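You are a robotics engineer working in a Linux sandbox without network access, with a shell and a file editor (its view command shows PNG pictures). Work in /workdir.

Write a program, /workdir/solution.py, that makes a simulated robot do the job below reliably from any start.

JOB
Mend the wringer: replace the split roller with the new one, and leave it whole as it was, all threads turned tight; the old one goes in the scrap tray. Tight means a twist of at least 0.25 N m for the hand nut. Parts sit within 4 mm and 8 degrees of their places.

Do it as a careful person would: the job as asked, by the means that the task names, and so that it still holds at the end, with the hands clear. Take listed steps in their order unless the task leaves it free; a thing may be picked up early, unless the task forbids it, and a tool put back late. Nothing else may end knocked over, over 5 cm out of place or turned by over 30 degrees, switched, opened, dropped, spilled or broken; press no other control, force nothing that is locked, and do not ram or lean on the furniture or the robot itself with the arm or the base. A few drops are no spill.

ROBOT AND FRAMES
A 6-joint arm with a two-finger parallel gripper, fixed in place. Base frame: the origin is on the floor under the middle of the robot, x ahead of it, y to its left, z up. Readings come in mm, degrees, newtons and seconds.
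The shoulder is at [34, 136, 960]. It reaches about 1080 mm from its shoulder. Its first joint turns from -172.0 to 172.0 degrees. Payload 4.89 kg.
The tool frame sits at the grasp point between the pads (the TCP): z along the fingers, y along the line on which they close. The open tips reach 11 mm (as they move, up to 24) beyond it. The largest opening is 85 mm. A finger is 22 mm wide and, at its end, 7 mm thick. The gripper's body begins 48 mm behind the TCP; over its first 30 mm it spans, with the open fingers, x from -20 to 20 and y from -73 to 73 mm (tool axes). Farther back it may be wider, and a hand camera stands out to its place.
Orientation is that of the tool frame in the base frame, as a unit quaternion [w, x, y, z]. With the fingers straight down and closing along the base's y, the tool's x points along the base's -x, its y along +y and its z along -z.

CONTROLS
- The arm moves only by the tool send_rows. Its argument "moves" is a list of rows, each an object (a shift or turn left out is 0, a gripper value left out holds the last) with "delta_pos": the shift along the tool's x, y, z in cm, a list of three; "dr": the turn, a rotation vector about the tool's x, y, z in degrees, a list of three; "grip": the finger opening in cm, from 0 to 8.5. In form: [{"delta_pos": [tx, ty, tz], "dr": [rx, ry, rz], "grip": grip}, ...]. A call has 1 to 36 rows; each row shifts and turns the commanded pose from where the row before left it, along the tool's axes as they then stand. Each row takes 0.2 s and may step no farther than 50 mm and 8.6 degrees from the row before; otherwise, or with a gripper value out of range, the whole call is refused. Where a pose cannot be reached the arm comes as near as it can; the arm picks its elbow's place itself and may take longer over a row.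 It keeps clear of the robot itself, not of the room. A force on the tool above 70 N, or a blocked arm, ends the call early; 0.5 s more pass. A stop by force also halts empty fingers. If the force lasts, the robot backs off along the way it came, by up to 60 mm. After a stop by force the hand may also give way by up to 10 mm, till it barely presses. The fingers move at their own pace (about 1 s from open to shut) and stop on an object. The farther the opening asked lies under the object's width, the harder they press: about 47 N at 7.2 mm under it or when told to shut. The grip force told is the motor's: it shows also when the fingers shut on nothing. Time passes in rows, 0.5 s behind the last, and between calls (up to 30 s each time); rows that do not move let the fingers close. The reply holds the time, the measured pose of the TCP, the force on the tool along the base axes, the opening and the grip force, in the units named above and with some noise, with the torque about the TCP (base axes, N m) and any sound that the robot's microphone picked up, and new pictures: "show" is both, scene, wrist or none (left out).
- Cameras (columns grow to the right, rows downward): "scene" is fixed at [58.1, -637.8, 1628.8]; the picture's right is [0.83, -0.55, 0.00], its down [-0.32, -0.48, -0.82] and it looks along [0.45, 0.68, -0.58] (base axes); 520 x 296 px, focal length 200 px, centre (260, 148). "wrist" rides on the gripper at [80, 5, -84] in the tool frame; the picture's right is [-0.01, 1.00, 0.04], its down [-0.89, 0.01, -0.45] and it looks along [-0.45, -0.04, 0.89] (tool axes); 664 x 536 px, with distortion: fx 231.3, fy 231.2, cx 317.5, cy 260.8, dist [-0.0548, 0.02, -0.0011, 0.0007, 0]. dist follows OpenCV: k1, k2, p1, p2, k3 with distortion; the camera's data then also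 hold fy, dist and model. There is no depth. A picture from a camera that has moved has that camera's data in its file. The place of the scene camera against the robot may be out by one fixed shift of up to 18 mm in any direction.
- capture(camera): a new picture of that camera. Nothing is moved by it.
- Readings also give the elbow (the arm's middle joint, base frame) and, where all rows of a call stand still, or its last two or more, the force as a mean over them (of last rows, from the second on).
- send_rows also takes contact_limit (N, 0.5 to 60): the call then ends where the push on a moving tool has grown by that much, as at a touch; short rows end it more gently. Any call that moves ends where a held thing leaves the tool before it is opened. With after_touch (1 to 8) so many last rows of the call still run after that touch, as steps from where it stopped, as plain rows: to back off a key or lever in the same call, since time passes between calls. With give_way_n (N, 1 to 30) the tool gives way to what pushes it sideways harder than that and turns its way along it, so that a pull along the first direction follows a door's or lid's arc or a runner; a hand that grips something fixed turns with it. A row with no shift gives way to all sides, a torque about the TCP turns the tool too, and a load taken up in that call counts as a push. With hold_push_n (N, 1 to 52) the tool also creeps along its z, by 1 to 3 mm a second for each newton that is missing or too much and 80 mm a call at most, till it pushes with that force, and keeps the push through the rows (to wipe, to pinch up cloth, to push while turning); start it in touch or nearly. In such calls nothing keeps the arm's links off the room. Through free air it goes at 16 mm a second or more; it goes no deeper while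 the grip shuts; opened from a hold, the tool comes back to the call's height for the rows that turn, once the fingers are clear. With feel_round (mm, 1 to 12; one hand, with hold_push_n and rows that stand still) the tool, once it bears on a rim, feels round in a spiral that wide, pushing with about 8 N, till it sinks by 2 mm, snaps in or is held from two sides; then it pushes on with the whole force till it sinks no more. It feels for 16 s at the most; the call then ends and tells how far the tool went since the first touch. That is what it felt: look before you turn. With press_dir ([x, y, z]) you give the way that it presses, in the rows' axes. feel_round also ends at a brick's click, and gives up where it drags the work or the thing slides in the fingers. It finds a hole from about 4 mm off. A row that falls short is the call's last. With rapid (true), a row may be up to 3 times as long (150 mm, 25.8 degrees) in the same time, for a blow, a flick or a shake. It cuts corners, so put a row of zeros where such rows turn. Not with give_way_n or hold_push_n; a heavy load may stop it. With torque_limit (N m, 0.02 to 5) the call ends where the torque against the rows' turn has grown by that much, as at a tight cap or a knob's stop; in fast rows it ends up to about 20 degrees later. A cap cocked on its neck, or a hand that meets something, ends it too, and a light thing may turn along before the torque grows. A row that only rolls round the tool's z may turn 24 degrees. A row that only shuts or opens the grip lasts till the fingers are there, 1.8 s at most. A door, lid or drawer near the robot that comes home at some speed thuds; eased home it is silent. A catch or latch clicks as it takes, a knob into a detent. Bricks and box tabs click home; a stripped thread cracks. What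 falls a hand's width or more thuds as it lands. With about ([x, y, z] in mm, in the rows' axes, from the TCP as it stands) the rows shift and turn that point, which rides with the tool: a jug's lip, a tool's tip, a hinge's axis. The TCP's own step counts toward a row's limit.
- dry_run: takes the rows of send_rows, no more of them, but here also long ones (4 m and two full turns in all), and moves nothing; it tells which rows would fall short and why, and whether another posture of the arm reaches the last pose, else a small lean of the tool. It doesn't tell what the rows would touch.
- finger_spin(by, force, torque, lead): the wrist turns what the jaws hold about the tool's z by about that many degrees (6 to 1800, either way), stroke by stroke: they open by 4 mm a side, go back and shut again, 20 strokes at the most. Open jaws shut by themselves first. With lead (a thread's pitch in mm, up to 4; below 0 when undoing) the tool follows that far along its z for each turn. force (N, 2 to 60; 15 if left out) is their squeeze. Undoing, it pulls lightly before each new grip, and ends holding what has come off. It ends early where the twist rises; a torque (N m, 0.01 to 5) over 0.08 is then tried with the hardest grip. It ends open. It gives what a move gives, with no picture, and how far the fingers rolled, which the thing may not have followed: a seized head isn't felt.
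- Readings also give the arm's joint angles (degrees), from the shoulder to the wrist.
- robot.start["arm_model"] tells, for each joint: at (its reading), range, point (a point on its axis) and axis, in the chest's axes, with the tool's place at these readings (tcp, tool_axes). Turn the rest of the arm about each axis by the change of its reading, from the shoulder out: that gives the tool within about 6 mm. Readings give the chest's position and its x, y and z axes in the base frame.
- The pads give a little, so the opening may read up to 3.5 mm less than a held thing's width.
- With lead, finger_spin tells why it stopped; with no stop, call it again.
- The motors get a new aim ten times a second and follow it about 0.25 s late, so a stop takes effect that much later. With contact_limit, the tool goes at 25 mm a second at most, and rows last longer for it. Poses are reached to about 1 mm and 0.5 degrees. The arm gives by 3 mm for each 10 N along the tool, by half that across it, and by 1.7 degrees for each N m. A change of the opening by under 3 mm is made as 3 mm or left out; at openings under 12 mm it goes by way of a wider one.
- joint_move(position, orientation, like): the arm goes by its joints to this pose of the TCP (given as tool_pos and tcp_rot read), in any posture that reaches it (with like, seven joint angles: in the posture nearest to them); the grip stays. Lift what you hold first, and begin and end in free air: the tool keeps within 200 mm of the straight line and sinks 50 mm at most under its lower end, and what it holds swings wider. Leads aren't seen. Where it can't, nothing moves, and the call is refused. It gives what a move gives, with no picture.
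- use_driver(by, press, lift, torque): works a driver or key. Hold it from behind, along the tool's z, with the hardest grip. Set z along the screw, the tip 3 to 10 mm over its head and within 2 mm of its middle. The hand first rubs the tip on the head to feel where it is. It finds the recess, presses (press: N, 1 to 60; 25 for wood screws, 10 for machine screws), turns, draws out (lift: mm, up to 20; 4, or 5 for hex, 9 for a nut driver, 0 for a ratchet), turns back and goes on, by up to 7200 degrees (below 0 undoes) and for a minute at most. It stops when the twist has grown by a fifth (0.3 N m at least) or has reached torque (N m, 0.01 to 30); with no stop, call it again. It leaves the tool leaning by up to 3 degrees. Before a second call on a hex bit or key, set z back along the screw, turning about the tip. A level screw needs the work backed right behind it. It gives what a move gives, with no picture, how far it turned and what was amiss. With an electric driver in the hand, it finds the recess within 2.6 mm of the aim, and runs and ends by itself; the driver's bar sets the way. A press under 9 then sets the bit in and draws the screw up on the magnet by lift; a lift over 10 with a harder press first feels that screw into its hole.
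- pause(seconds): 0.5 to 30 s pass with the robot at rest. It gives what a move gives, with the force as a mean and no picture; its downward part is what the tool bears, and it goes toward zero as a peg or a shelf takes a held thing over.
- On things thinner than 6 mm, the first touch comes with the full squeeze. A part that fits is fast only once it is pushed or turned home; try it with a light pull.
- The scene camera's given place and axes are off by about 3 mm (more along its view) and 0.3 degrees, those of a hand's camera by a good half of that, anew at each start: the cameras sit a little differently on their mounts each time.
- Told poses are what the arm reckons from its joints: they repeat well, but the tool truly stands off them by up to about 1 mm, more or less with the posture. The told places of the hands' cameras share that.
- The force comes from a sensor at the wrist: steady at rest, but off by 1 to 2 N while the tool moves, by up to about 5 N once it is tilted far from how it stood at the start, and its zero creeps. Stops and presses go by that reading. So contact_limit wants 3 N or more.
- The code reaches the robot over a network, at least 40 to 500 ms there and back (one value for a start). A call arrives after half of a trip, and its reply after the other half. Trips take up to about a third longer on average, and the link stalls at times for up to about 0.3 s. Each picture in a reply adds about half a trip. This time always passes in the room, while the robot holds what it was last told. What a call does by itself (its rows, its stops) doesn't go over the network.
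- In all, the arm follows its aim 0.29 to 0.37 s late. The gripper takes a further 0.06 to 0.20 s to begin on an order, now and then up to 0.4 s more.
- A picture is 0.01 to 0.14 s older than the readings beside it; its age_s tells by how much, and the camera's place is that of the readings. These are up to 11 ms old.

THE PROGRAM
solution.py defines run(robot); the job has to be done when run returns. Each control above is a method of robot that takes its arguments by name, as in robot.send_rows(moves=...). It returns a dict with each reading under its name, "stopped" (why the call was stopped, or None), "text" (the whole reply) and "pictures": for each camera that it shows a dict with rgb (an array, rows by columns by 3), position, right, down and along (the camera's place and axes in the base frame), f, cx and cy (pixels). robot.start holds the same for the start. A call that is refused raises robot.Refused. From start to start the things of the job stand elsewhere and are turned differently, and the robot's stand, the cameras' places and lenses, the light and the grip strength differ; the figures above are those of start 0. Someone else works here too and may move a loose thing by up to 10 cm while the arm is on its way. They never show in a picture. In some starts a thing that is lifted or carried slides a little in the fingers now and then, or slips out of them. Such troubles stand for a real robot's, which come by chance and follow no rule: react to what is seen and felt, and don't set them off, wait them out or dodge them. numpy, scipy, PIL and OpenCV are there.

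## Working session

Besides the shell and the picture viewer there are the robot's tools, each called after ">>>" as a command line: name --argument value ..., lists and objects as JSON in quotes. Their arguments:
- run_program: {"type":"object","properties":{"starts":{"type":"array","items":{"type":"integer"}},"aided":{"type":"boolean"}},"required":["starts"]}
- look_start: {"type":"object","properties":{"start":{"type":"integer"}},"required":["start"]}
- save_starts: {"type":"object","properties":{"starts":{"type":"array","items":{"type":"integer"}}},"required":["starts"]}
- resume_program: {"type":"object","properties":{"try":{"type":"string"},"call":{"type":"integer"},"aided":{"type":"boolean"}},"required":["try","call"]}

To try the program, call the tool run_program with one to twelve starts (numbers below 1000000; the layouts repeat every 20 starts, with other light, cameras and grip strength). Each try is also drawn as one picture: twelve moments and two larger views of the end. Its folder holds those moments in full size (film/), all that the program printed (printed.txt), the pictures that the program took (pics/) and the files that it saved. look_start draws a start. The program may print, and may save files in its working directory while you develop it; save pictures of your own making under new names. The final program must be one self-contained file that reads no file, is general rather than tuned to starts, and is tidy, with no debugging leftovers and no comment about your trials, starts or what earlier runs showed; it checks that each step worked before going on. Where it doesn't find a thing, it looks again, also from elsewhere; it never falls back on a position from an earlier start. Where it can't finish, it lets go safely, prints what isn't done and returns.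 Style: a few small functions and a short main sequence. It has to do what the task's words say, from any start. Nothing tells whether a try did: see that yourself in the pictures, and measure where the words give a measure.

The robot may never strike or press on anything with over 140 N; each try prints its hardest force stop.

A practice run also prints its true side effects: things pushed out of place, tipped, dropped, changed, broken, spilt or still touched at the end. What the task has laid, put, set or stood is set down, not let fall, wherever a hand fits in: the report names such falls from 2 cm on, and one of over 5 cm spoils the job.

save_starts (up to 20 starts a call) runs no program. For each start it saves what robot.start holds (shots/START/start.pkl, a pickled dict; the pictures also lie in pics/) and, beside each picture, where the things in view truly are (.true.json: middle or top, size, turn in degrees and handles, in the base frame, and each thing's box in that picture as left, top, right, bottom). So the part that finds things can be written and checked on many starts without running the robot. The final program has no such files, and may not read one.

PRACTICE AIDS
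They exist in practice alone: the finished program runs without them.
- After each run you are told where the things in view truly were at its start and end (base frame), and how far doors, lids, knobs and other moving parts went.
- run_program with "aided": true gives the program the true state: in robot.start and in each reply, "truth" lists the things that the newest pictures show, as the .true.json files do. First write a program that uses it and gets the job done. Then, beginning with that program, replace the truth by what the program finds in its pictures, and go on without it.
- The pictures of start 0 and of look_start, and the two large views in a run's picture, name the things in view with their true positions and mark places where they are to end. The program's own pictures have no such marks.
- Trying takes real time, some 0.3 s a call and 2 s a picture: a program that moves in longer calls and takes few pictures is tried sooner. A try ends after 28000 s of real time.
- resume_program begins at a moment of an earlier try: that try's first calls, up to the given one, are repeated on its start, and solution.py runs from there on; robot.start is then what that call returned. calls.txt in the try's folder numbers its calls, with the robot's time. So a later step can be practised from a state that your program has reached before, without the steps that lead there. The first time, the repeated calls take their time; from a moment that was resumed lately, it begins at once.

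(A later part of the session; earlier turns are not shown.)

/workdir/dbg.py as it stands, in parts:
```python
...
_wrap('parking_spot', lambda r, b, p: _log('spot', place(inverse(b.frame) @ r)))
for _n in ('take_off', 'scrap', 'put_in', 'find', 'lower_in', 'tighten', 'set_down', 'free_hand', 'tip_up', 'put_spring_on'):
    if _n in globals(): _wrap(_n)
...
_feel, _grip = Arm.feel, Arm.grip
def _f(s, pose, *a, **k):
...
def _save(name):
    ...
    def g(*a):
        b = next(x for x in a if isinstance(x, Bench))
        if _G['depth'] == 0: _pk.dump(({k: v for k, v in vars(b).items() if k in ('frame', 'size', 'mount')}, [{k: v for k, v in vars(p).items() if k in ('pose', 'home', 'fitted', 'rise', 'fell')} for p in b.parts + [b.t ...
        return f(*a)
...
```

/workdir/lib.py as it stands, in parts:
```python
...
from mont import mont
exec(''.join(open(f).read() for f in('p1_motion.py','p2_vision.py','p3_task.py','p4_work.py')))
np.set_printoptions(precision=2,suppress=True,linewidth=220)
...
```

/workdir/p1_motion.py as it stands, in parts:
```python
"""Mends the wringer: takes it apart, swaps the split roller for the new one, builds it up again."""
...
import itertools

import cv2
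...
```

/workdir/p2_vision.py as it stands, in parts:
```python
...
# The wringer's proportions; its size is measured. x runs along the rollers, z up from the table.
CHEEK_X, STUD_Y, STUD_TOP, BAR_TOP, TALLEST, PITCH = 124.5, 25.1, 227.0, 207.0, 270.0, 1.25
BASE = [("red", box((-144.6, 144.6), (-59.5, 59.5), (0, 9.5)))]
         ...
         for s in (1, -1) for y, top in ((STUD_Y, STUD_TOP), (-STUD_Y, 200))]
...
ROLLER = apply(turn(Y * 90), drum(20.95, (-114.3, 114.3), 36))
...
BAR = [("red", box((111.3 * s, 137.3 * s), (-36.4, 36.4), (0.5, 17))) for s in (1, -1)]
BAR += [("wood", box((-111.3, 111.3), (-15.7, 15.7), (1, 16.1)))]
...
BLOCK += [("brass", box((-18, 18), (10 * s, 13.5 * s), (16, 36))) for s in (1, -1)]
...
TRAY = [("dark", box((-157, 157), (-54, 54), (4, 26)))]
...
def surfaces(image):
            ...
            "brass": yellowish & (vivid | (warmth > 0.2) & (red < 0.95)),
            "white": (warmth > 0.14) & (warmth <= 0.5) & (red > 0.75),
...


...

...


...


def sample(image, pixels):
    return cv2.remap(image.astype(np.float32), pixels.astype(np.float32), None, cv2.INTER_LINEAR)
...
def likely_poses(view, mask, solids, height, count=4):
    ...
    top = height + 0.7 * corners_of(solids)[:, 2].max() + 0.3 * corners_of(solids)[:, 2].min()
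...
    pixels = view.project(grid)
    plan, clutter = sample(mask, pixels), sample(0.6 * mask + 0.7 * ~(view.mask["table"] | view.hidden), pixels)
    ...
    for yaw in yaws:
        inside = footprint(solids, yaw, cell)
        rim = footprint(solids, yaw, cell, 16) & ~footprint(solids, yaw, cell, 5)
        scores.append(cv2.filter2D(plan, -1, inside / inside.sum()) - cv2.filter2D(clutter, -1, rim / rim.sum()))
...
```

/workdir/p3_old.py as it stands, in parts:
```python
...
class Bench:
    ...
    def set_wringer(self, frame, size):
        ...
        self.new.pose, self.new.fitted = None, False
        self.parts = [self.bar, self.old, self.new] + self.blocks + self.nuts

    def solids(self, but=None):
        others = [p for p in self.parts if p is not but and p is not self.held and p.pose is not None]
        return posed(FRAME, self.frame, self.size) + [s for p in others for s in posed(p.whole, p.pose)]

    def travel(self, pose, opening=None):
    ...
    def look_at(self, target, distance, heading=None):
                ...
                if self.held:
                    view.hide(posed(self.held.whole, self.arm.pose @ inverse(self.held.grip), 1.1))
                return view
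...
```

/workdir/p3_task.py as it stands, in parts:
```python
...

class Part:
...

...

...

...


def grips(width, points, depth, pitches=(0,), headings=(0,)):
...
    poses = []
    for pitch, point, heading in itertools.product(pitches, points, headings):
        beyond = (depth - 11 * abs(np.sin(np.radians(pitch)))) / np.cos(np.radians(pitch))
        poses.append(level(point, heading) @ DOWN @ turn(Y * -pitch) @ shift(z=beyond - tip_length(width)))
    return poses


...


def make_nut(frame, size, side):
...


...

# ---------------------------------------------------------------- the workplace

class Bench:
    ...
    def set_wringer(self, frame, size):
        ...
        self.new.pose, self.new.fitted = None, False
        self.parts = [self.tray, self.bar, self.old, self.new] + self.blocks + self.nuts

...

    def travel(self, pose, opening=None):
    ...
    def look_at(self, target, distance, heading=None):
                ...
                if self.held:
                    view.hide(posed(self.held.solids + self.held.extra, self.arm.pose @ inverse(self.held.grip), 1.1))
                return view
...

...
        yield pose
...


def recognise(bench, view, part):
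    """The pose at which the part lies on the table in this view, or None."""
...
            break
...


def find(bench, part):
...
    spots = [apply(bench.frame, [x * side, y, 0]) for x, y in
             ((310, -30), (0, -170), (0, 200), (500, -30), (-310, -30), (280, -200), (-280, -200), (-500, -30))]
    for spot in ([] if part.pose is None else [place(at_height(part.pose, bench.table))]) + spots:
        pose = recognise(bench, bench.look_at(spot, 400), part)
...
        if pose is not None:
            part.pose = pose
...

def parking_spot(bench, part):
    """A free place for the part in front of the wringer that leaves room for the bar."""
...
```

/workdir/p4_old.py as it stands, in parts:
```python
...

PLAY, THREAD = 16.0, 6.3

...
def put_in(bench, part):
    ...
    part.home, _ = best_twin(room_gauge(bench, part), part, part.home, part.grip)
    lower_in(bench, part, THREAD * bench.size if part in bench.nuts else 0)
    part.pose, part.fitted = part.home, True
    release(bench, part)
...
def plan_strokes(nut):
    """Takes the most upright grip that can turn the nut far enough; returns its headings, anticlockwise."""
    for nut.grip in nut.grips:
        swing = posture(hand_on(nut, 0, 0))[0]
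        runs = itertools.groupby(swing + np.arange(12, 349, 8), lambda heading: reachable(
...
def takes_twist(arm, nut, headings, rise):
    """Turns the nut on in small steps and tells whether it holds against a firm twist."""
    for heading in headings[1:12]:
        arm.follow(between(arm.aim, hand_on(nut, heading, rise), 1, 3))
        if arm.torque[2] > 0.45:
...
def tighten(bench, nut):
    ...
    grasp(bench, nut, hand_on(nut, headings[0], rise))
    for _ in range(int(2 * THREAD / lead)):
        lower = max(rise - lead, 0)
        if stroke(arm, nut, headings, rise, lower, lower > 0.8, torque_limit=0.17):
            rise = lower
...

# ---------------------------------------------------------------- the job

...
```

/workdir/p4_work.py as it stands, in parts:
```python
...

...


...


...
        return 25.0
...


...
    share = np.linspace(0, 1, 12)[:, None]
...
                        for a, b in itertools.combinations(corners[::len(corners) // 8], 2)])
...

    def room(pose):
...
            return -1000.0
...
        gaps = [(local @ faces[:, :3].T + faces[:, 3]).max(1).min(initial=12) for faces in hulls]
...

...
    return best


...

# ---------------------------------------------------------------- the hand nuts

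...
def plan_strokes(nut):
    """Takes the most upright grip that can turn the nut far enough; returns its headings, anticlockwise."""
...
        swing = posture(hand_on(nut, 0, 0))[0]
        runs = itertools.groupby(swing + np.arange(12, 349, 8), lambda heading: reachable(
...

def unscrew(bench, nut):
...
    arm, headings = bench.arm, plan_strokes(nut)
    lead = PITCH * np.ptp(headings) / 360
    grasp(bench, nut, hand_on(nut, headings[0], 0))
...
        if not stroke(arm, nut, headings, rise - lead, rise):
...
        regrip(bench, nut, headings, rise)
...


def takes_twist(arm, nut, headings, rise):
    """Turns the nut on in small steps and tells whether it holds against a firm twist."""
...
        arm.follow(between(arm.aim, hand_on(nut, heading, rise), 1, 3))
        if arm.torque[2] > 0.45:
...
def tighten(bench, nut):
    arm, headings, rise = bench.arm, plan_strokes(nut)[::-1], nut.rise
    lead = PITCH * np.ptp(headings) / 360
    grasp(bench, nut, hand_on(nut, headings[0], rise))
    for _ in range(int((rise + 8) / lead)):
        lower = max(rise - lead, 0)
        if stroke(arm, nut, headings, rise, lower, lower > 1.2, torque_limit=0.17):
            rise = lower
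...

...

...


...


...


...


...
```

View /workdir/v/a.png

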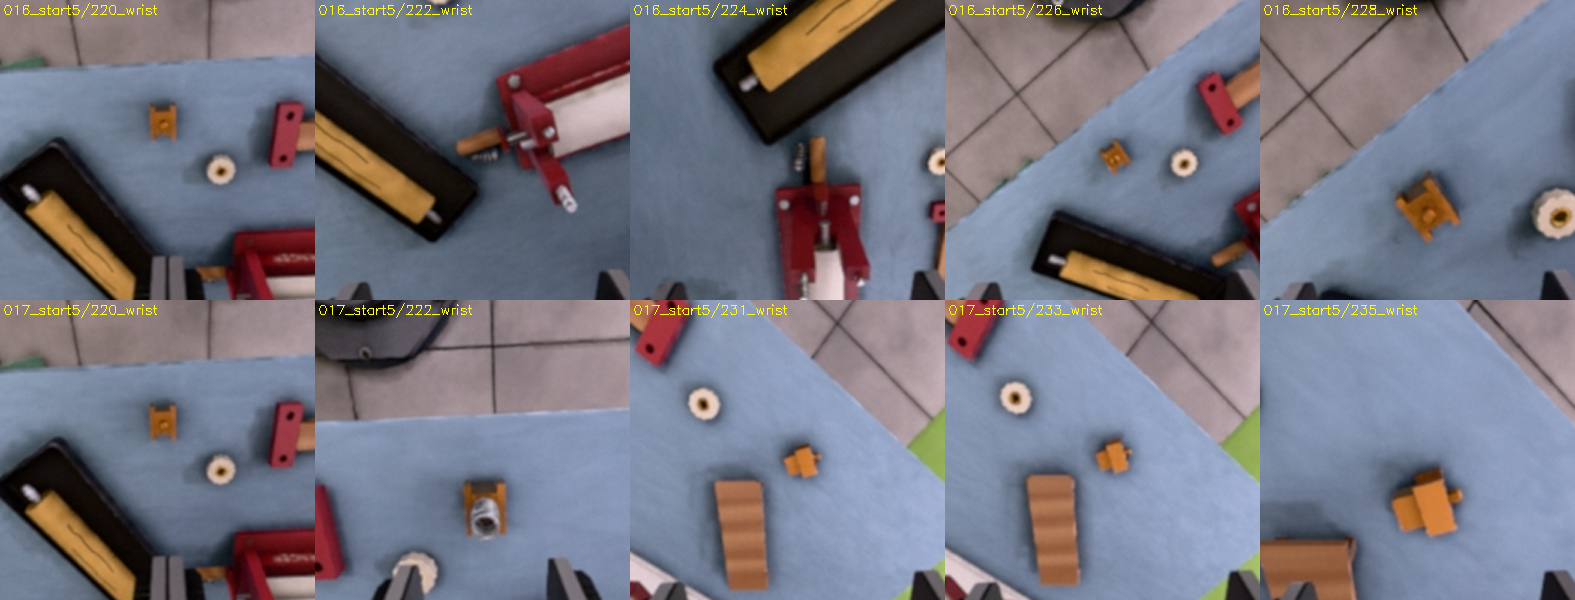

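```bash
cd /workdir && cp p3_task.py p3_old.py && cp p4_work.py p4_old.py && python3 - <<'EOF'
from ed import *
sub('p1_motion.py','import itertools\n','import functools\nimport itertools\n')
sub('p2_vision.py','124.5, 25.1, 223.0, 207.0','124.5, 25.1, 227.0, 207.0',
'''FRAME = BASE + CHEEKS + STUDS + [("white", box((-116, 116), (-21, 21), (9.5, 92)))]
ROLLER = apply(turn(Y * 90), drum(20.95, (-114.3, 114.3), 36))
''','''DRIVE = [("white", box((-116, 116), (-21, 21), (9.5, 92))), ("wood", box((133, 200), (-8, 8), (20, 78)))]
FRAME = BASE + CHEEKS + STUDS + DRIVE
ROLLER = apply(turn(Y * 90), drum(20.95, (-114.3, 114.3), 36))
AXLE = [("steel", apply(turn(Y * 90), drum(6, (-139.5, 139.5), 8)))]
''','''SPRING = [("steel", drum(9, (0, 32), 12))]''','''BLOCK += [("brass", drum(4, (36, 45), 8))]
SPRING = [("steel", drum(9, (0, 32)))]''',
'''"steel": ~table & ~vivid}''','''
            "steel": ndimage.binary_closing(~table & ~vivid, iterations=2)}''','(red > 0.75), \n','(red > 0.75),\n',
'''    grid = level_grid(shift(*place(view.eye)[:2], top), 600, 3)
''','''    cell = (view.eye[2, 3] - top) / 130
    grid = level_grid(shift(*place(view.eye)[:2], top), 200 * cell, cell)
''','footprint(solids, yaw, 3)','footprint(solids, yaw, cell)','footprint(solids, yaw, 3, 16) & ~footprint(solids, yaw, 3, 5)','footprint(solids, yaw, cell, 16) & ~footprint(solids, yaw, cell, 5)',
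'''def sample(image''','''def coverage(view, solids, mask):
    """The share of the solids' silhouette, as far as it is in sight, that the mask fills."""
    inside = view.paint(solids) & ~view.hidden
    return (mask & inside).sum() / max(inside.sum(), 1)


def agreement(view, solids):
    """How well the solids' silhouette matches what stands out from the table there."""
    inside, thing = view.paint(solids) & ~view.hidden, ~(view.mask["table"] | view.hidden)
    near = cv2.dilate(np.uint8(inside), np.ones((15, 15))).view(bool)
    return (thing & inside).sum() / max((inside | thing & near).sum(), 1)


def sample(image''')
span('p3_task.py','class Part:','# ---------------------------------------------------------------- the workplace','''class Part:
    """A loose thing. `grips` are tool poses in its frame, `twins` the turns that leave it the same,
    `tumbles` the turns that lay it on another face. `pose` is None while its place is unknown."""

    def __init__(self, name, solids, size, home=None, grips=(), twins=(np.eye(4),), tumbles=(), extra=()):
        self.name, self.home, self.grips, self.twins, self.tumbles = name, home, grips, twins, tumbles
        self.solids, self.extra = posed(solids, np.eye(4), size), posed(extra, np.eye(4), size)
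        low, high = corners_of(self.solids).min(0), corners_of(self.solids).max(0)
        self.bottom, self.middle = min(0.0, low[2]), (low + high) / 2
        self.pose, self.fitted, self.fell = home, home is not None, False
        self.grip, self.width, self.rise, self.spring = None, 0.0, 0.0, None

    def use(self, grip):
        local = [apply(inverse(grip), corners) for _, corners in self.solids]
        self.grip = grip
        self.width = np.ptp(np.vstack([c for c in local if c[:, 0].min() < 15 and c[:, 0].max() > -15])[:, 1])

    def resting(self, point, rotation):
        """The pose in which the part, so turned, rests with its middle over the point."""
        pose = rotation @ shift(*-self.middle)
        return shift(*point - Z * apply(pose, corners_of(self.solids))[:, 2].min()) @ pose


def grips(width, points, depth, pitches=(0,), headings=(0,)):
    """Tool poses round one of the points, with the tips the depth below it; a pitch lowers the camera."""
    poses = []
    for pitch, point, heading in itertools.product(pitches, points, headings):
        beyond = (depth - 11 * abs(np.sin(np.radians(pitch)))) / np.cos(np.radians(pitch))
        poses.append(level(point, heading) @ DOWN @ turn(Y * -pitch) @ shift(z=beyond - tip_length(width)))
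    return poses


ALL_ROUND, ON_SIDE = [turn(Z * angle) for angle in range(0, 360, 30)], turn(Y * 90)


def make_nut(frame, size, side):
    return Part("hand nut", NUT, size, frame @ level(size * np.array([CHEEK_X * side, STUD_Y * side, BAR_TOP])),
                grips(33 * size, [Z * 12 * size], 12 * size - 3.5, (0, 7, 12, 17)),
                ALL_ROUND, [ON_SIDE, ON_SIDE @ ON_SIDE])


def make_block(frame, size, side):
    """A block is carried with its spring standing on it."""
    block = Part("bearing block", BLOCK, size, frame @ level(size * np.array([CHEEK_X * side, 0, 120]), 90 * side),
                 grips(27 * size, [(-5, 0, 29 * size)], 7 * size, (0, 6, -6, 12, -12), (0, 180)),
                 tumbles=[ON_SIDE, ON_SIDE @ turn(Z * 90)], extra=posed(SPRING, shift(z=36)))
    block.spring = Part("spring", SPRING, size, None, grips(18 * size, [Z * 22 * size], 9 * size), ALL_ROUND, [ON_SIDE])
    return block


def make_bar(frame, size):
    """The bar is gripped off its middle, so that the camera sees one end of it."""
    holds = grips(31.5 * size, [(111 * size - 92, 0, 9 * size)], 9 * size - 3, (0, 8, -8))
    return Part("top bar", BAR, size, frame @ shift(z=189 * size),
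                [turn(Z * end) @ hold for hold in holds for end in (0, 180)])


def make_roller(frame, size, name, surface):
    return Part(name, [(surface, ROLLER)], size, frame @ shift(z=114 * size),
                grips(42 * size, np.outer((0, 20, -20, 40), X), 12 * size, (0, -10, 10, -20, -30, -40)),
                [turn(Z * end) @ turn(X * roll) for roll in (0, 12, -12, 24, -24, 36, -36) for end in (0, 180)],
                extra=AXLE)


''')
sub('p3_task.py','self.parts = [self.bar, self.old, self.new] +','self.parts = [self.tray, self.bar, self.old, self.new] +',
'''    def solids(self, but=None):
        others = [p for p in self.parts if p is not but and p is not self.held and p.pose is not None]
        return posed(FRAME, self.frame, self.size) + [s for p in others for s in posed(p.whole, p.pose)]
''','''    def surroundings(self, part):
        """The solids of all else that is known to stand about."""
        ignored = (part, self.held, self.tray if part is self.old else None)
        others = [p for p in self.parts if p not in ignored and p.pose is not None]
        return posed(FRAME, self.frame, self.size) + [s for p in others for s in posed(p.solids + p.extra, p.pose)]
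''','self.held.whole','self.held.solids + self.held.extra')
span('p3_task.py','def recognise','def parking_spot','''def guesses(bench, view, part):
    """Poses in which the part may lie in this view, the last known one first."""
    if part.pose is not None and not part.fell:
        yield part.pose if part.pose[2, 2] < 0.7 else level(place(part.pose), yaw_of(part.pose))
    mask = np.any([view.mask[surface] for surface, _ in part.solids + (part.extra if part.spring else [])], axis=0)
    for pose in likely_poses(view, mask & table_top(view), part.solids, bench.table - part.bottom):
        yield pose
        for tumble in part.tumbles if part.fell else ():
            spot = place(at_height(pose, bench.table))
            lying = [part.resting(spot, turn(Z * yaw) @ tumble) for yaw in range(0, 360, 20)]
            yield from sorted(lying, key=lambda p: -agreement(view, posed(part.solids, p)))[:2]


def recognise(bench, view, part):
    """The pose at which the part lies on the table in this view, or None."""
    view.hide(bench.surroundings(part))
    best, found = 0.5, None
    for guess in guesses(bench, view, part):
        foot = shift(*apply(guess, part.middle))
        moved, quality = fit_pose(view, posed(part.solids, inverse(foot) @ guess), foot,
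                                  [8, 8, 1 if part.tumbles else 3, 0.01, 0.01, 6], (12, 6, 3, 2))
        if quality > best:
            best, found = quality, moved @ inverse(foot) @ guess
        if best > 0.8 and not part.fell:
            break
    if found is not None and part.pose is not None and found[2, 2] > 0.7 and found[:3, 0] @ part.pose[:3, 0] < 0:
        return found @ turn(Z * 180)
    return found


def find(bench, part):
    """Looks for a part where it was last, then all over the table, until it shows near the middle of a view."""
    side = 1 if part in (bench.tray, bench.old) else -1
    spots = [apply(bench.frame, [x * side, y, 0]) for x, y in
             ((310, -30), (0, -170), (0, 200), (500, -30), (-310, -30), (280, -200), (-280, -200), (-500, -30))]
    for spot in ([] if part.pose is None else [place(at_height(part.pose, bench.table))]) + spots:
        pose = recognise(bench, bench.look_at(spot, 400), part)
        if pose is not None and length(place(pose) - spot) > 140:
            pose = recognise(bench, bench.look_at(place(pose), 400), part)
        if pose is not None:
            part.pose = pose
            return
    raise Trouble(f"the {part.name} was not found")


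''')
span('p4_work.py','PLAY, THREAD','# ---------------------------------------------------------------- the hand nuts','''PLAY, SQUEEZE = 16.0, 7.0


@functools.cache
def hand_hulls(opening):
    """The faces of the hand's solids, and the corners of those behind the fingers."""
    hand = hand_shape(opening) + WRIST_SHAPE
    return [ConvexHull(corners).equations for _, corners in hand], corners_of(hand[2:])


def way_up(bench, part, pose):
    """How far the part has to rise from a pose to be free: in the wringer, until it clears the studs."""
    if pose[2, 3] < bench.table + 80 * bench.size:
        return 25.0
    return bench.table + STUD_TOP * bench.size + 8 - pose[2, 3] - part.bottom


def pose_judge(bench, part):
    """A function that picks, of the part's like poses, the one with most room for the hand, and tells how much."""
    share = np.linspace(0, 1, 12)[:, None]
    points = np.vstack([a + share * (b - a) for _, corners in bench.surroundings(part)
                        for a, b in itertools.combinations(corners[::len(corners) // 8], 2)])
    easiest = posture(bench.arm.aim)[1] if bench.held else 0.0

    def room(pose):
        tool = pose @ part.grip
        if not reachable(tool, raised(tool, way_up(bench, part, pose) + 10)):
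            return -1000.0
        hulls, corners = hand_hulls(round(part.width + PLAY))
        near = points[length((points - apply(tool, Z * -70))[:, :2], axis=1) < 150]
        local = np.vstack([apply(inverse(raised(tool, height)), near) for height in (0, 50)])
        gaps = [(local @ faces[:, :3].T + faces[:, 3]).max(1).min(initial=12) for faces in hulls]
        gap = min(*gaps, apply(tool, corners)[:, 2].min() - bench.table - 10)
        return gap - abs(posture(tool)[1] - easiest) / 100 - 10 * tool[2, 1] ** 2

    def best(poses):
        options = [pose @ twin for pose in poses for twin in (part.twins if pose[2, 2] > 0.7 else part.twins[:1])]
        return max(((room(pose), pose) for pose in options), key=lambda option: option[0])
    return best


def choose_grip(bench, part, goals, holds):
    """Settles on one of the holds that works both where the part is and at one of the goals."""
    best, options = pose_judge(bench, part), []
    for rank, grip in enumerate(holds):
        part.use(grip)
        (here, pose), (there, _) = best([part.pose]), best(goals)
        awkward = 0.2 * rank + 15 * length((pose @ grip)[:2, 2]) + length(apply(inverse(grip), part.middle)[:2]) / 4
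        options.append((here + there - awkward, min(here, there), pose, grip))
    _, least, part.pose, grip = max(options, key=lambda option: option[0])
    part.use(grip)
    if least < -8:
        raise Trouble(f"the hand can't get at the {part.name}")


def examine(bench, part, plan):
    """Goes over a part on the table with the grip of the plan and measures it; follows it if it has moved."""
    if part.pose is None or part.fell:
        find(bench, part)
    for _ in range(5):
        choose_grip(bench, part, *plan())
        expected = part.pose
        bench.travel(within_reach(raised(expected @ part.grip, 85)), part.width + PLAY + 10)
        view = bench.look()
        pose = recognise(bench, view, part)
        if pose is None:
            find(bench, part)
            continue
        part.pose = pose
        if length(apply(pose, part.middle) - apply(expected, part.middle)) < 8:
            part.fell = False
            return view
    raise Trouble(f"the {part.name} does not stay in its place")


def holds(bench, part):
    return abs(bench.arm.width - part.width) < 4.5


def close_on(bench, part):
    bench.arm.grip(part.width - SQUEEZE)
    if not holds(bench, part):
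        raise Trouble(f"the fingers missed the {part.name}")


def grasp(bench, part, target):
    bench.travel(raised(target, 35), part.width + PLAY)
    if bench.arm.feel(target, 8):
        raise Trouble(f"something is in the way of the {part.name}")
    close_on(bench, part)


def lift(bench, part):
    bench.held, part.fitted = part, False
    if bench.arm.feel(raised(bench.arm.aim, way_up(bench, part, part.pose)), 25):
        raise Trouble(f"the {part.name} did not come up")


def take(bench, part, goals, options):
    choose_grip(bench, part, goals, options)
    grasp(bench, part, part.pose @ part.grip)
    lift(bench, part)


def check_hold(bench, part):
    """Measures how the part sits in the fingers, as it may have slid."""
    if not holds(bench, part):
        raise Trouble(f"the {part.name} has left the fingers")
    view, expected, best = bench.look(), bench.arm.pose @ inverse(part.grip), 0.3
    solids, pads = posed(part.solids, shift(z=-12) @ inverse(part.grip)), bench.arm.pose @ shift(z=12)
    for x, z in ((0, 0), (0, 8), (10, 0), (-10, 0)):
        moved, quality = fit_pose(view, solids, pads @ shift(x, 0, z), [3, 0.5, 3, 0.5, 2, 0.5], (20, 10, 5, 3))
        if quality > best + 0.12:
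            best, part.grip = quality, inverse(moved @ inverse(pads) @ expected) @ bench.arm.pose
        if best > 0.65:
            break


def release(bench, part):
    bench.arm.grip(part.width + PLAY)
    bench.held = None
    bench.arm.move(raised(bench.arm.aim, 35))


def set_down(bench, part, goals):
    """Lowers the held part at one of the goals until it rests there."""
    _, goal = pose_judge(bench, part)(goals)
    bench.travel(raised(goal @ part.grip, 50))
    check_hold(bench, part)
    target = goal @ part.grip
    bench.arm.move(raised(target, 40))
    if bench.arm.feel(raised(target, 8), 8) or not bench.arm.feel(raised(target, -12), 4, 1.5):
        raise Trouble(f"the {part.name} did not come to rest")
    part.pose = goal
    release(bench, part)


def lower_in(bench, part):
    """Lowers the held part into its seat, trying round about where it is held up too high."""
    _, seat = pose_judge(bench, part)([part.home])
    arm, way = bench.arm, way_up(bench, part, seat)
    bench.travel(raised(seat @ part.grip, way + 8))
    check_hold(bench, part)
    ring = [(np.cos(a), np.sin(a)) for a in np.radians([0, 180, 90, 270, 45, 225, 135, 315])]
    for x, y in [(0, 0)] + [np.multiply(side, radius) for radius in (2, 4) for side in ring]:
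        target = seat @ shift(x, y) @ part.grip
        arm.move(raised(target, way))
        touched = arm.feel(raised(target, part.rise + 6), 12, 2.5) or arm.feel(raised(target, -8), 6, 1.5)
        height = arm.pose[2, 3] - target[2, 3]
        if not touched or not holds(bench, part):
            break
        if height < part.rise + 4:
            part.pose, part.fitted, part.rise = seat, True, height
            return release(bench, part)
        arm.move(raised(arm.aim, 7))
        way = height + 7
    raise Trouble(f"the {part.name} did not go into its place")


# ---------------------------------------------------------------- parts that have toppled

def lying_frame(part):
    """A level frame in the middle of a toppled part, with x toward its top, in the part's own frame."""
    lengthwise = part.pose[:3, 2] if part.pose[2, 2] > -0.7 else -part.pose[:3, 0]
    return inverse(part.pose) @ level(apply(part.pose, part.middle), bearing(lengthwise))


def lying_grips(bench, part, pitches, headings):
    depth = min(apply(part.pose, part.middle)[2] - bench.table - 2, 10)
    return [lying_frame(part) @ grip for grip in grips(30, [0 * X], depth, pitches, headings)]


def plan_for(bench, part, goals):
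    """The goals and grips for taking a part from the table, however it lies."""
    if part.pose[2, 2] > 0.7:
        return goals, part.grips
    return [part.pose], lying_grips(bench, part, (0, -15, 15, -30), (0, 180, 90, 270))


def tip_up(bench, part):
    """Lays a toppled part in a free place, top toward the robot, and there gives it a quarter turn."""
    spot = place(at_height(parking_spot(bench, part), bench.table))
    flat = turn(Z * bearing(HUB - spot)) @ turn(-rotation_of(lying_frame(part)))
    goals = [part.resting(spot, flat)]
    take(bench, part, goals, plan_for(bench, part, goals)[1])
    set_down(bench, part, goals)
    quarter = turn(np.cross(unit((HUB - spot) * [1, 1, 0]), Z) * 90)
    goals = [part.resting(spot, turn(Z * yaw) @ quarter @ flat) for yaw in (90, -90, 115, -115, 65, -65)]
    examine(bench, part, lambda: (goals, lying_grips(bench, part, (28,), (0,))))
    take(bench, part, goals, lying_grips(bench, part, (28,), (0,)))
    set_down(bench, part, goals)


def make_ready(bench, part, goals):
    """Finds a part on the table, stands it up if it has toppled, and gives a bare block its spring back."""
    for _ in range(5):
        view = examine(bench, part, lambda: plan_for(bench, part, goals))
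        if part.pose[2, 2] < 0.7:
            tip_up(bench, part)
        elif part.spring and is_bare(bench, view, part):
            put_spring_on(bench, part)
        else:
            return
    raise Trouble(f"the {part.name} could not be put right")


def is_bare(bench, view, block):
    coils = posed([("steel", drum(7, (40, 66), 12))], block.pose, bench.size)
    return coverage(view, coils, view.mask["steel"]) < 0.3


def put_spring_on(bench, block):
    spring = block.spring
    spring.home = block.pose @ shift(z=36 * bench.size)
    spring.pose, spring.fitted, spring.fell = block.pose, False, True
    persist(put_in, bench, spring)


''')
span('p4_work.py','def unscrew','def takes_twist','''def unscrew(bench, nut):
    """Undoes the nut until it follows a light pull; notes how far the thread took it up."""
    arm, headings = bench.arm, plan_strokes(nut)
    lead = PITCH * np.ptp(headings) / 360
    grasp(bench, nut, hand_on(nut, headings[0], 0))
    for rise in np.arange(lead, 16, lead):
        if not stroke(arm, nut, headings, rise - lead, rise):
            raise Trouble("a hand nut did not turn")
        if rise > 4 and not arm.feel(raised(arm.aim, 7), 6, 1.5):
            for either in bench.nuts:
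                either.rise = either.rise if either.fitted and either.rise else max(either.rise, rise + 0.5)
            nut.pose = raised(nut.home, rise + 7)
            return lift(bench, nut)
        regrip(bench, nut, headings, rise)
    raise Trouble("a hand nut did not come off")


''')
sub('p4_work.py','''    for nut.grip in nut.grips:
''','''    for grip in nut.grips:
        nut.use(grip)
''','''    for heading in headings[1:12]:
''','''    for heading in headings[0] - np.arange(4, 90, 4):
''','THREAD * bench.size\n','nut.rise\n','int(2 * THREAD / lead)','int((rise + 8) / lead)','lower > 0.8','lower > 1.2')
span('p4_work.py','# ---------------------------------------------------------------- the job',None,'''# ---------------------------------------------------------------- the steps of the job

def fetch(bench, part, goals):
    """Takes a part into the hand, from the wringer or from the table."""
    if part.fitted and part in bench.nuts:
        return unscrew(bench, part)
    if not part.fitted:
        make_ready(bench, part, goals)
    take(bench, part, goals, part.grips)


def take_off(bench, part):
    if not part.fitted:
        return find(bench, part)
    goals = [parking_spot(bench, part)]
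    fetch(bench, part, goals)
    set_down(bench, part, goals)


def tray_places(bench):
    """Finds the tray and returns poses in which the roller lies within it."""
    find(bench, bench.tray)
    floor = at_height(bench.tray.pose, bench.table + 4 * bench.size - bench.old.bottom)
    return [floor @ level(X * along) for along in (0, 6, -6)]


def scrap(bench, roller):
    fetch(bench, roller, tray_places(bench))
    set_down(bench, roller, tray_places(bench))
    find(bench, roller)
    offset = place(inverse(tray_places(bench)[0]) @ roller.pose)
    if max(abs(offset[:2])) > 40 * bench.size:
        raise Trouble("the split roller is not in the tray")


def make_way(bench, block):
    """Slides the roller away from the block's seat, as the block would come down on its end."""
    roller = bench.new
    choose_grip(bench, roller, [roller.pose], roller.grips)
    grasp(bench, roller, roller.pose @ roller.grip)
    away = unit((place(roller.home) - place(block.home)) * [1, 1, 0])
    bench.arm.feel(shift(*away * 5) @ bench.arm.aim, 12, 1)
    release(bench, roller)


def put_in(bench, part):
    if part in bench.blocks:
        if part.fitted:
            take_off(bench, part)
        make_way(bench, part)
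    fetch(bench, part, [part.home])
    lower_in(bench, part)


def free_hand(bench, part):
    """After trouble: notes where a lost part went, or sets a held one down, and opens the hand."""
    arm, held = bench.arm, bench.held
    if held and holds(bench, held):
        arm.feel(raised(arm.aim, way_up(bench, held, arm.aim @ inverse(held.grip))), 25)
        return set_down(bench, held, [parking_spot(bench, held)])
    if held:
        last = arm.pose @ inverse(held.grip)
        held.fell = True
        held.fitted = held in bench.parts and length((place(last) - place(held.home))[:2]) < 12
        held.pose = held.home if held.fitted else level([*place(last)[:2], bench.table - held.bottom], yaw_of(last))
    elif part.fell:
        part.fitted = False
    bench.held = None
    arm.grip(arm.width + PLAY)
    arm.move(within_reach(raised(arm.aim, 35)))


def persist(step, bench, part):
    """Does a step, and after trouble does it afresh."""
    for attempt in range(5):
        try:
            if attempt:
                free_hand(bench, part)
            return step(bench, part)
        except (Trouble, bench.robot.Refused) as trouble:
            print("Trouble:", trouble)
    raise Trouble(f"the {part.name} could not be dealt with")


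def run(robot):
    bench, steps = Bench(robot), []
    try:
        survey(bench)
        steps += [(take_off, part) for part in bench.nuts + [bench.bar] + bench.blocks] + [(scrap, bench.old)]
        steps += [(put_in, part) for part in [bench.new] + bench.blocks + [bench.bar] + bench.nuts]
        steps += [(tighten, nut) for nut in bench.nuts[::-1]]
        while steps:
            persist(steps[0][0], bench, steps[0][1])
            steps.pop(0)
        bench.look_at(apply(bench.frame, [0, -30, 0]), 460)
    except (Trouble, robot.Refused) as trouble:
        print("Not done:", trouble)
''')
s=open('dbg.py').read().replace("'park'","'take_off'").replace("'recover', 'inspect'","'free_hand', 'tip_up', 'put_spring_on'").replace("'fitted', 'rest'","'fitted', 'rise', 'fell'")
s=s.replace("_feel, _grip =","_wrap('coverage', lambda r, *a: _log('coverage %.2f' % r))\n_wrap('recognise', lambda r, b, v, p: _log('recognised', None if r is None else _p(r)))\n_feel, _grip =")
open('dbg.py','w').write(s)
EOF
grep -h "fit#" runs/014_*/log.txt | python3 -c "
import sys,re
for l in sys.stdin:
    v=[float(x) for x in re.search(r'\[(.*?)\]',l)[1].split()]; q=float(re.search(r'q([\d.]+)',l)[1])
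    if 'tray' not in l and (max(map(abs,v[:2]))>3.5 or abs(v[2])>3.5 and 'new' not in l or abs(v[4])>2.5 or q<.55): print(l[:130].rstrip())
"
```

```text
 130  305    fit#6 [-5.1 -0.3 -1.4 -0.  -0.  -2. ] q0.98 wring scrap err [ 4.9 -6.2 -6.4] yaw 0.0
  84  238    fit#2 [-0.6 -0.3 -1.6  0.1  1.5 -0. ] q0.34 hand nut err [ 0.6  0.1 -9.8] yaw 34.6
 228  630    fit#19 [-0.2 -0.3  0.1  0.1  0.4  0. ] q0.26 hand nut err [-0.7  0.  -8.4] yaw 18.5
 241  659    fit#21 [-0.2 -0.3  0.1  0.1  0.   0. ] q0.44 hand nut err [-0.  -0.1 -9.3] yaw 35.5
 162  396   fit#10 [-6.6 -0.3  0.2 -0.   0.  -0.1] q0.70 new roller err [27.9 20.5  2. ] yaw 0.3
 160  414    fit#6 [ 4.8  1.9 -0.4 -0.   0.  -1.4] q0.85 wring scrap err [-1.7 -1.9 -4.3] yaw -0.4
 166  436    fit#7 [ 3.1 -4.2  6.5  0.  -0.  -1.4] q0.95 wring scrap err [0.2 5.2 2.6] yaw -0.4
 175  459    fit#9 [-3.9 -1.   9.6  0.   0.   1. ] q0.94 new roller err [-1.   0.6  1.6] yaw -0.0
 298  734    fit#21 [ 0.2  0.   0.   0.   2.7 -0. ] q0.53 hand nut err [-0.   0.6 -8.4] yaw 18.5
 160  395    fit#9 [-9.9  3.   0.5 -0.   0.   1.5] q0.96 new roller err [ 1.8  1.4 -0.5] yaw -0.5
```

```bash
cd /workdir && ls && cat build.sh && cat p1_motion.py
```

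```text
__pycache__
base.py
build.sh
d2.py
data.py
dbg.py
dump.py
e1.py
ed.py
lib.py
mont.py
p1_motion.py
p2_vision.py
p3_old.py
p3_task.py
p4_old.py
p4_work.py
pics
runs
shots
solution.py
start0
t1.py
t2.py
t3.py
t4.py
t5.py
v
x1.py
#!/bin/sh
cd /workdir; cat p1_motion.py p2_vision.py p3_task.py p4_work.py > solution.py
for f in "$@"; do cat $f.py >> solution.py; done
python3 -m py_compile solution.py && wc -l solution.py
"""Mends the wringer: takes it apart, swaps the split roller for the new one, builds it up again."""
import functools
import itertools

import cv2
import numpy as np
from scipy import ndimage
from scipy.optimize import least_squares, minimize
from scipy.spatial import ConvexHull
from scipy.spatial.transform import Rotation

X, Y, Z = np.eye(3)


class Trouble(Exception):
    """A step did not work out."""


# ---------------------------------------------------------------- poses (4 x 4, mm and degrees)

def shift(x=0.0, y=0.0, z=0.0):
    pose = np.eye(4)
    pose[:3, 3] = x, y, z
    return pose


def turn(vector):
    pose = np.eye(4)
    pose[:3, :3] = cv2.Rodrigues(np.radians(np.asarray(vector, float)))[0]
    return pose


def level(point, yaw=0.0):
    return shift(*point) @ turn(Z * yaw)


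def raised(pose, height):
    return shift(z=height) @ pose


def at_height(pose, height):
    return raised(pose, height - pose[2, 3])


def place(pose):
    return pose[:3, 3]


def unit(vector):
    return vector / length(vector)


def bearing(vector):
    return np.degrees(np.arctan2(vector[1], vector[0]))


def yaw_of(pose):
    return bearing(pose[:3, 0])


def wrap(angle, period=360.0):
    return (angle + period / 2) % period - period / 2


def rotation_of(pose):
    return Rotation.from_matrix(pose[:3, :3]).as_rotvec(degrees=True)


def apply(pose, points):
    return np.asarray(points) @ pose[:3, :3].T + pose[:3, 3]


inverse = np.linalg.inv
length = np.linalg.norm
DOWN = turn(X * 180)


# ---------------------------------------------------------------- the arm

HUB = np.array([60.0, 0.0, 960.0])
SIDE_OFFSET, WRIST_LINK, HAND_LENGTH = 134.0, 100.0, 242.0
SHORTEST_STRETCH, LONGEST_STRETCH, ROLL_LIMIT, MAST_SWING = 220.0, 810.0, 171.0, -108.0


def posture(pose):
    """First joint, last joint and the stretch from shoulder to wrist for a pose of the tool."""
    x, _, z, tcp = pose[:3].T
    wrist = tcp - HAND_LENGTH * z - HUB
    swing = bearing(wrist) - np.degrees(np.arcsin(min(1.0, SIDE_OFFSET / length(wrist[:2]))))
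    side = turn(Z * swing)[:3, 1]
    link = unit(np.cross(z, side))
    roll = np.degrees(np.arctan2(np.cross(x, link) @ z, -link @ x))
    return swing, roll, length(wrist - SIDE_OFFSET * side - WRIST_LINK * link)


def reachable(*poses):
    return all(swing > MAST_SWING and abs(roll) < ROLL_LIMIT and SHORTEST_STRETCH < stretch < LONGEST_STRETCH
               for swing, roll, stretch in map(posture, poses))


def within_reach(pose):
    """The pose, drawn toward the robot as far as the arm needs."""
    inward = unit((HUB - place(pose)) * [1, 1, 0])
    nearer = (shift(*inward * distance) @ pose for distance in range(0, 400, 4))
    return next((p for p in nearer if posture(p)[2] < LONGEST_STRETCH), pose)


def between(start, end, step, angle):
    """Poses along a straight line, turning about the vertical the way the last joint allows."""
    (swing0, roll0, _), (swing1, roll1, _) = posture(start), posture(end)
    by_joints = (swing1 - roll1) - (swing0 - roll0)
    spin = by_joints + wrap(yaw_of(end) - yaw_of(start) - by_joints)
    lean = rotation_of(inverse(turn(Z * spin) @ start) @ end)
    way = place(end) - place(start)
    count = int(max(length(way) / step, (abs(spin) + length(lean)) / angle)) + 1
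    poses = []
    for share in np.arange(1, count + 1) / count:
        poses.append(turn(Z * spin * share) @ start @ turn(lean * share))
        poses[-1][:3, 3] = place(start) + way * share
    return poses


class Arm:
    """Moves the tool in the base frame; `aim` follows the commanded pose, `pose` the measured one."""

    def __init__(self, robot):
        self.robot = robot
        self.read(robot.start)
        self.aim = self.pose

    def read(self, reply):
        self.pose = shift(*reply["tool_pos"])
        self.pose[:3, :3] = Rotation.from_quat(np.roll(reply["tcp_rot"], -1)).as_matrix()
        self.force, self.torque = np.array(reply["wrist_force"]), np.array(reply["ft_torque"])
        self.width = reply["width"]
        self.stopped = reply["stopped"] or ("out of reach" in reply["text"] and "out of reach")

    def follow(self, poses, opening=None, **limits):
        """Sends the poses as rows and tells whether they all ran."""
        for first in range(0, len(poses), 36):
            chunk = poses[first:first + 36]
            steps = [inverse(a) @ b for a, b in zip([self.aim] + chunk, chunk)]
            rows = [{"delta_pos": (place(s) / 10).tolist(), "dr": rotation_of(s).tolist()} for s in steps]
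            if opening is not None:
                rows[0]["grip"] = min(opening, 85) / 10
            self.read(self.robot.send_rows(moves=rows, **limits))
            if self.stopped:
                self.aim = self.pose
                return False
            self.aim = chunk[-1]
        return True

    def move(self, *stations, opening=None):
        """A move through free air; what is measured at its end keeps `aim` from drifting."""
        far = length(place(stations[-1]) - place(self.aim)) > 150
        poses = [self.aim]
        for station in stations:
            for pose in [within_reach(p) for p in between(poses[-1], station, 42.0, 8.0)[:-1]] + [station] * 2:
                poses += between(poses[-1], pose, 48.0, 8.5)
        if not self.follow(poses[1:], opening):
            raise Trouble(f"a move was stopped ({self.stopped})")
        error = inverse(self.aim) @ self.pose
        self.aim = self.aim @ shift(*place(error) * (0.7 if far else 0.4)) @ turn(rotation_of(error) * 0.25)

    def travel(self, pose, height, opening=None):
        """Up to the height, across, and down to the pose."""
        if length((place(pose) - place(self.aim))[:2]) < 12 and length(rotation_of(inverse(pose) @ self.aim)) < 8:
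            return self.move(pose, opening=opening)
        over = [within_reach(at_height(p, height)) for p in (self.aim, pose) if p[2, 3] < height]
        self.move(*over, pose, opening=opening)

    def feel(self, pose, force, step=5.0):
        """Shifts the tool toward the pose until something pushes back, and tells whether it did."""
        start, way = self.aim, place(pose) - place(self.aim)
        if self.follow(between(start, shift(*way) @ start, step, 2.0), contact_limit=force):
            return False
        self.aim = shift(*unit(way) * (unit(way) @ (place(self.pose) - place(start)))) @ start
        return True

    def grip(self, opening):
        self.read(self.robot.send_rows(moves=[{"grip": min(opening, 85) / 10}]))
        return self.width
```

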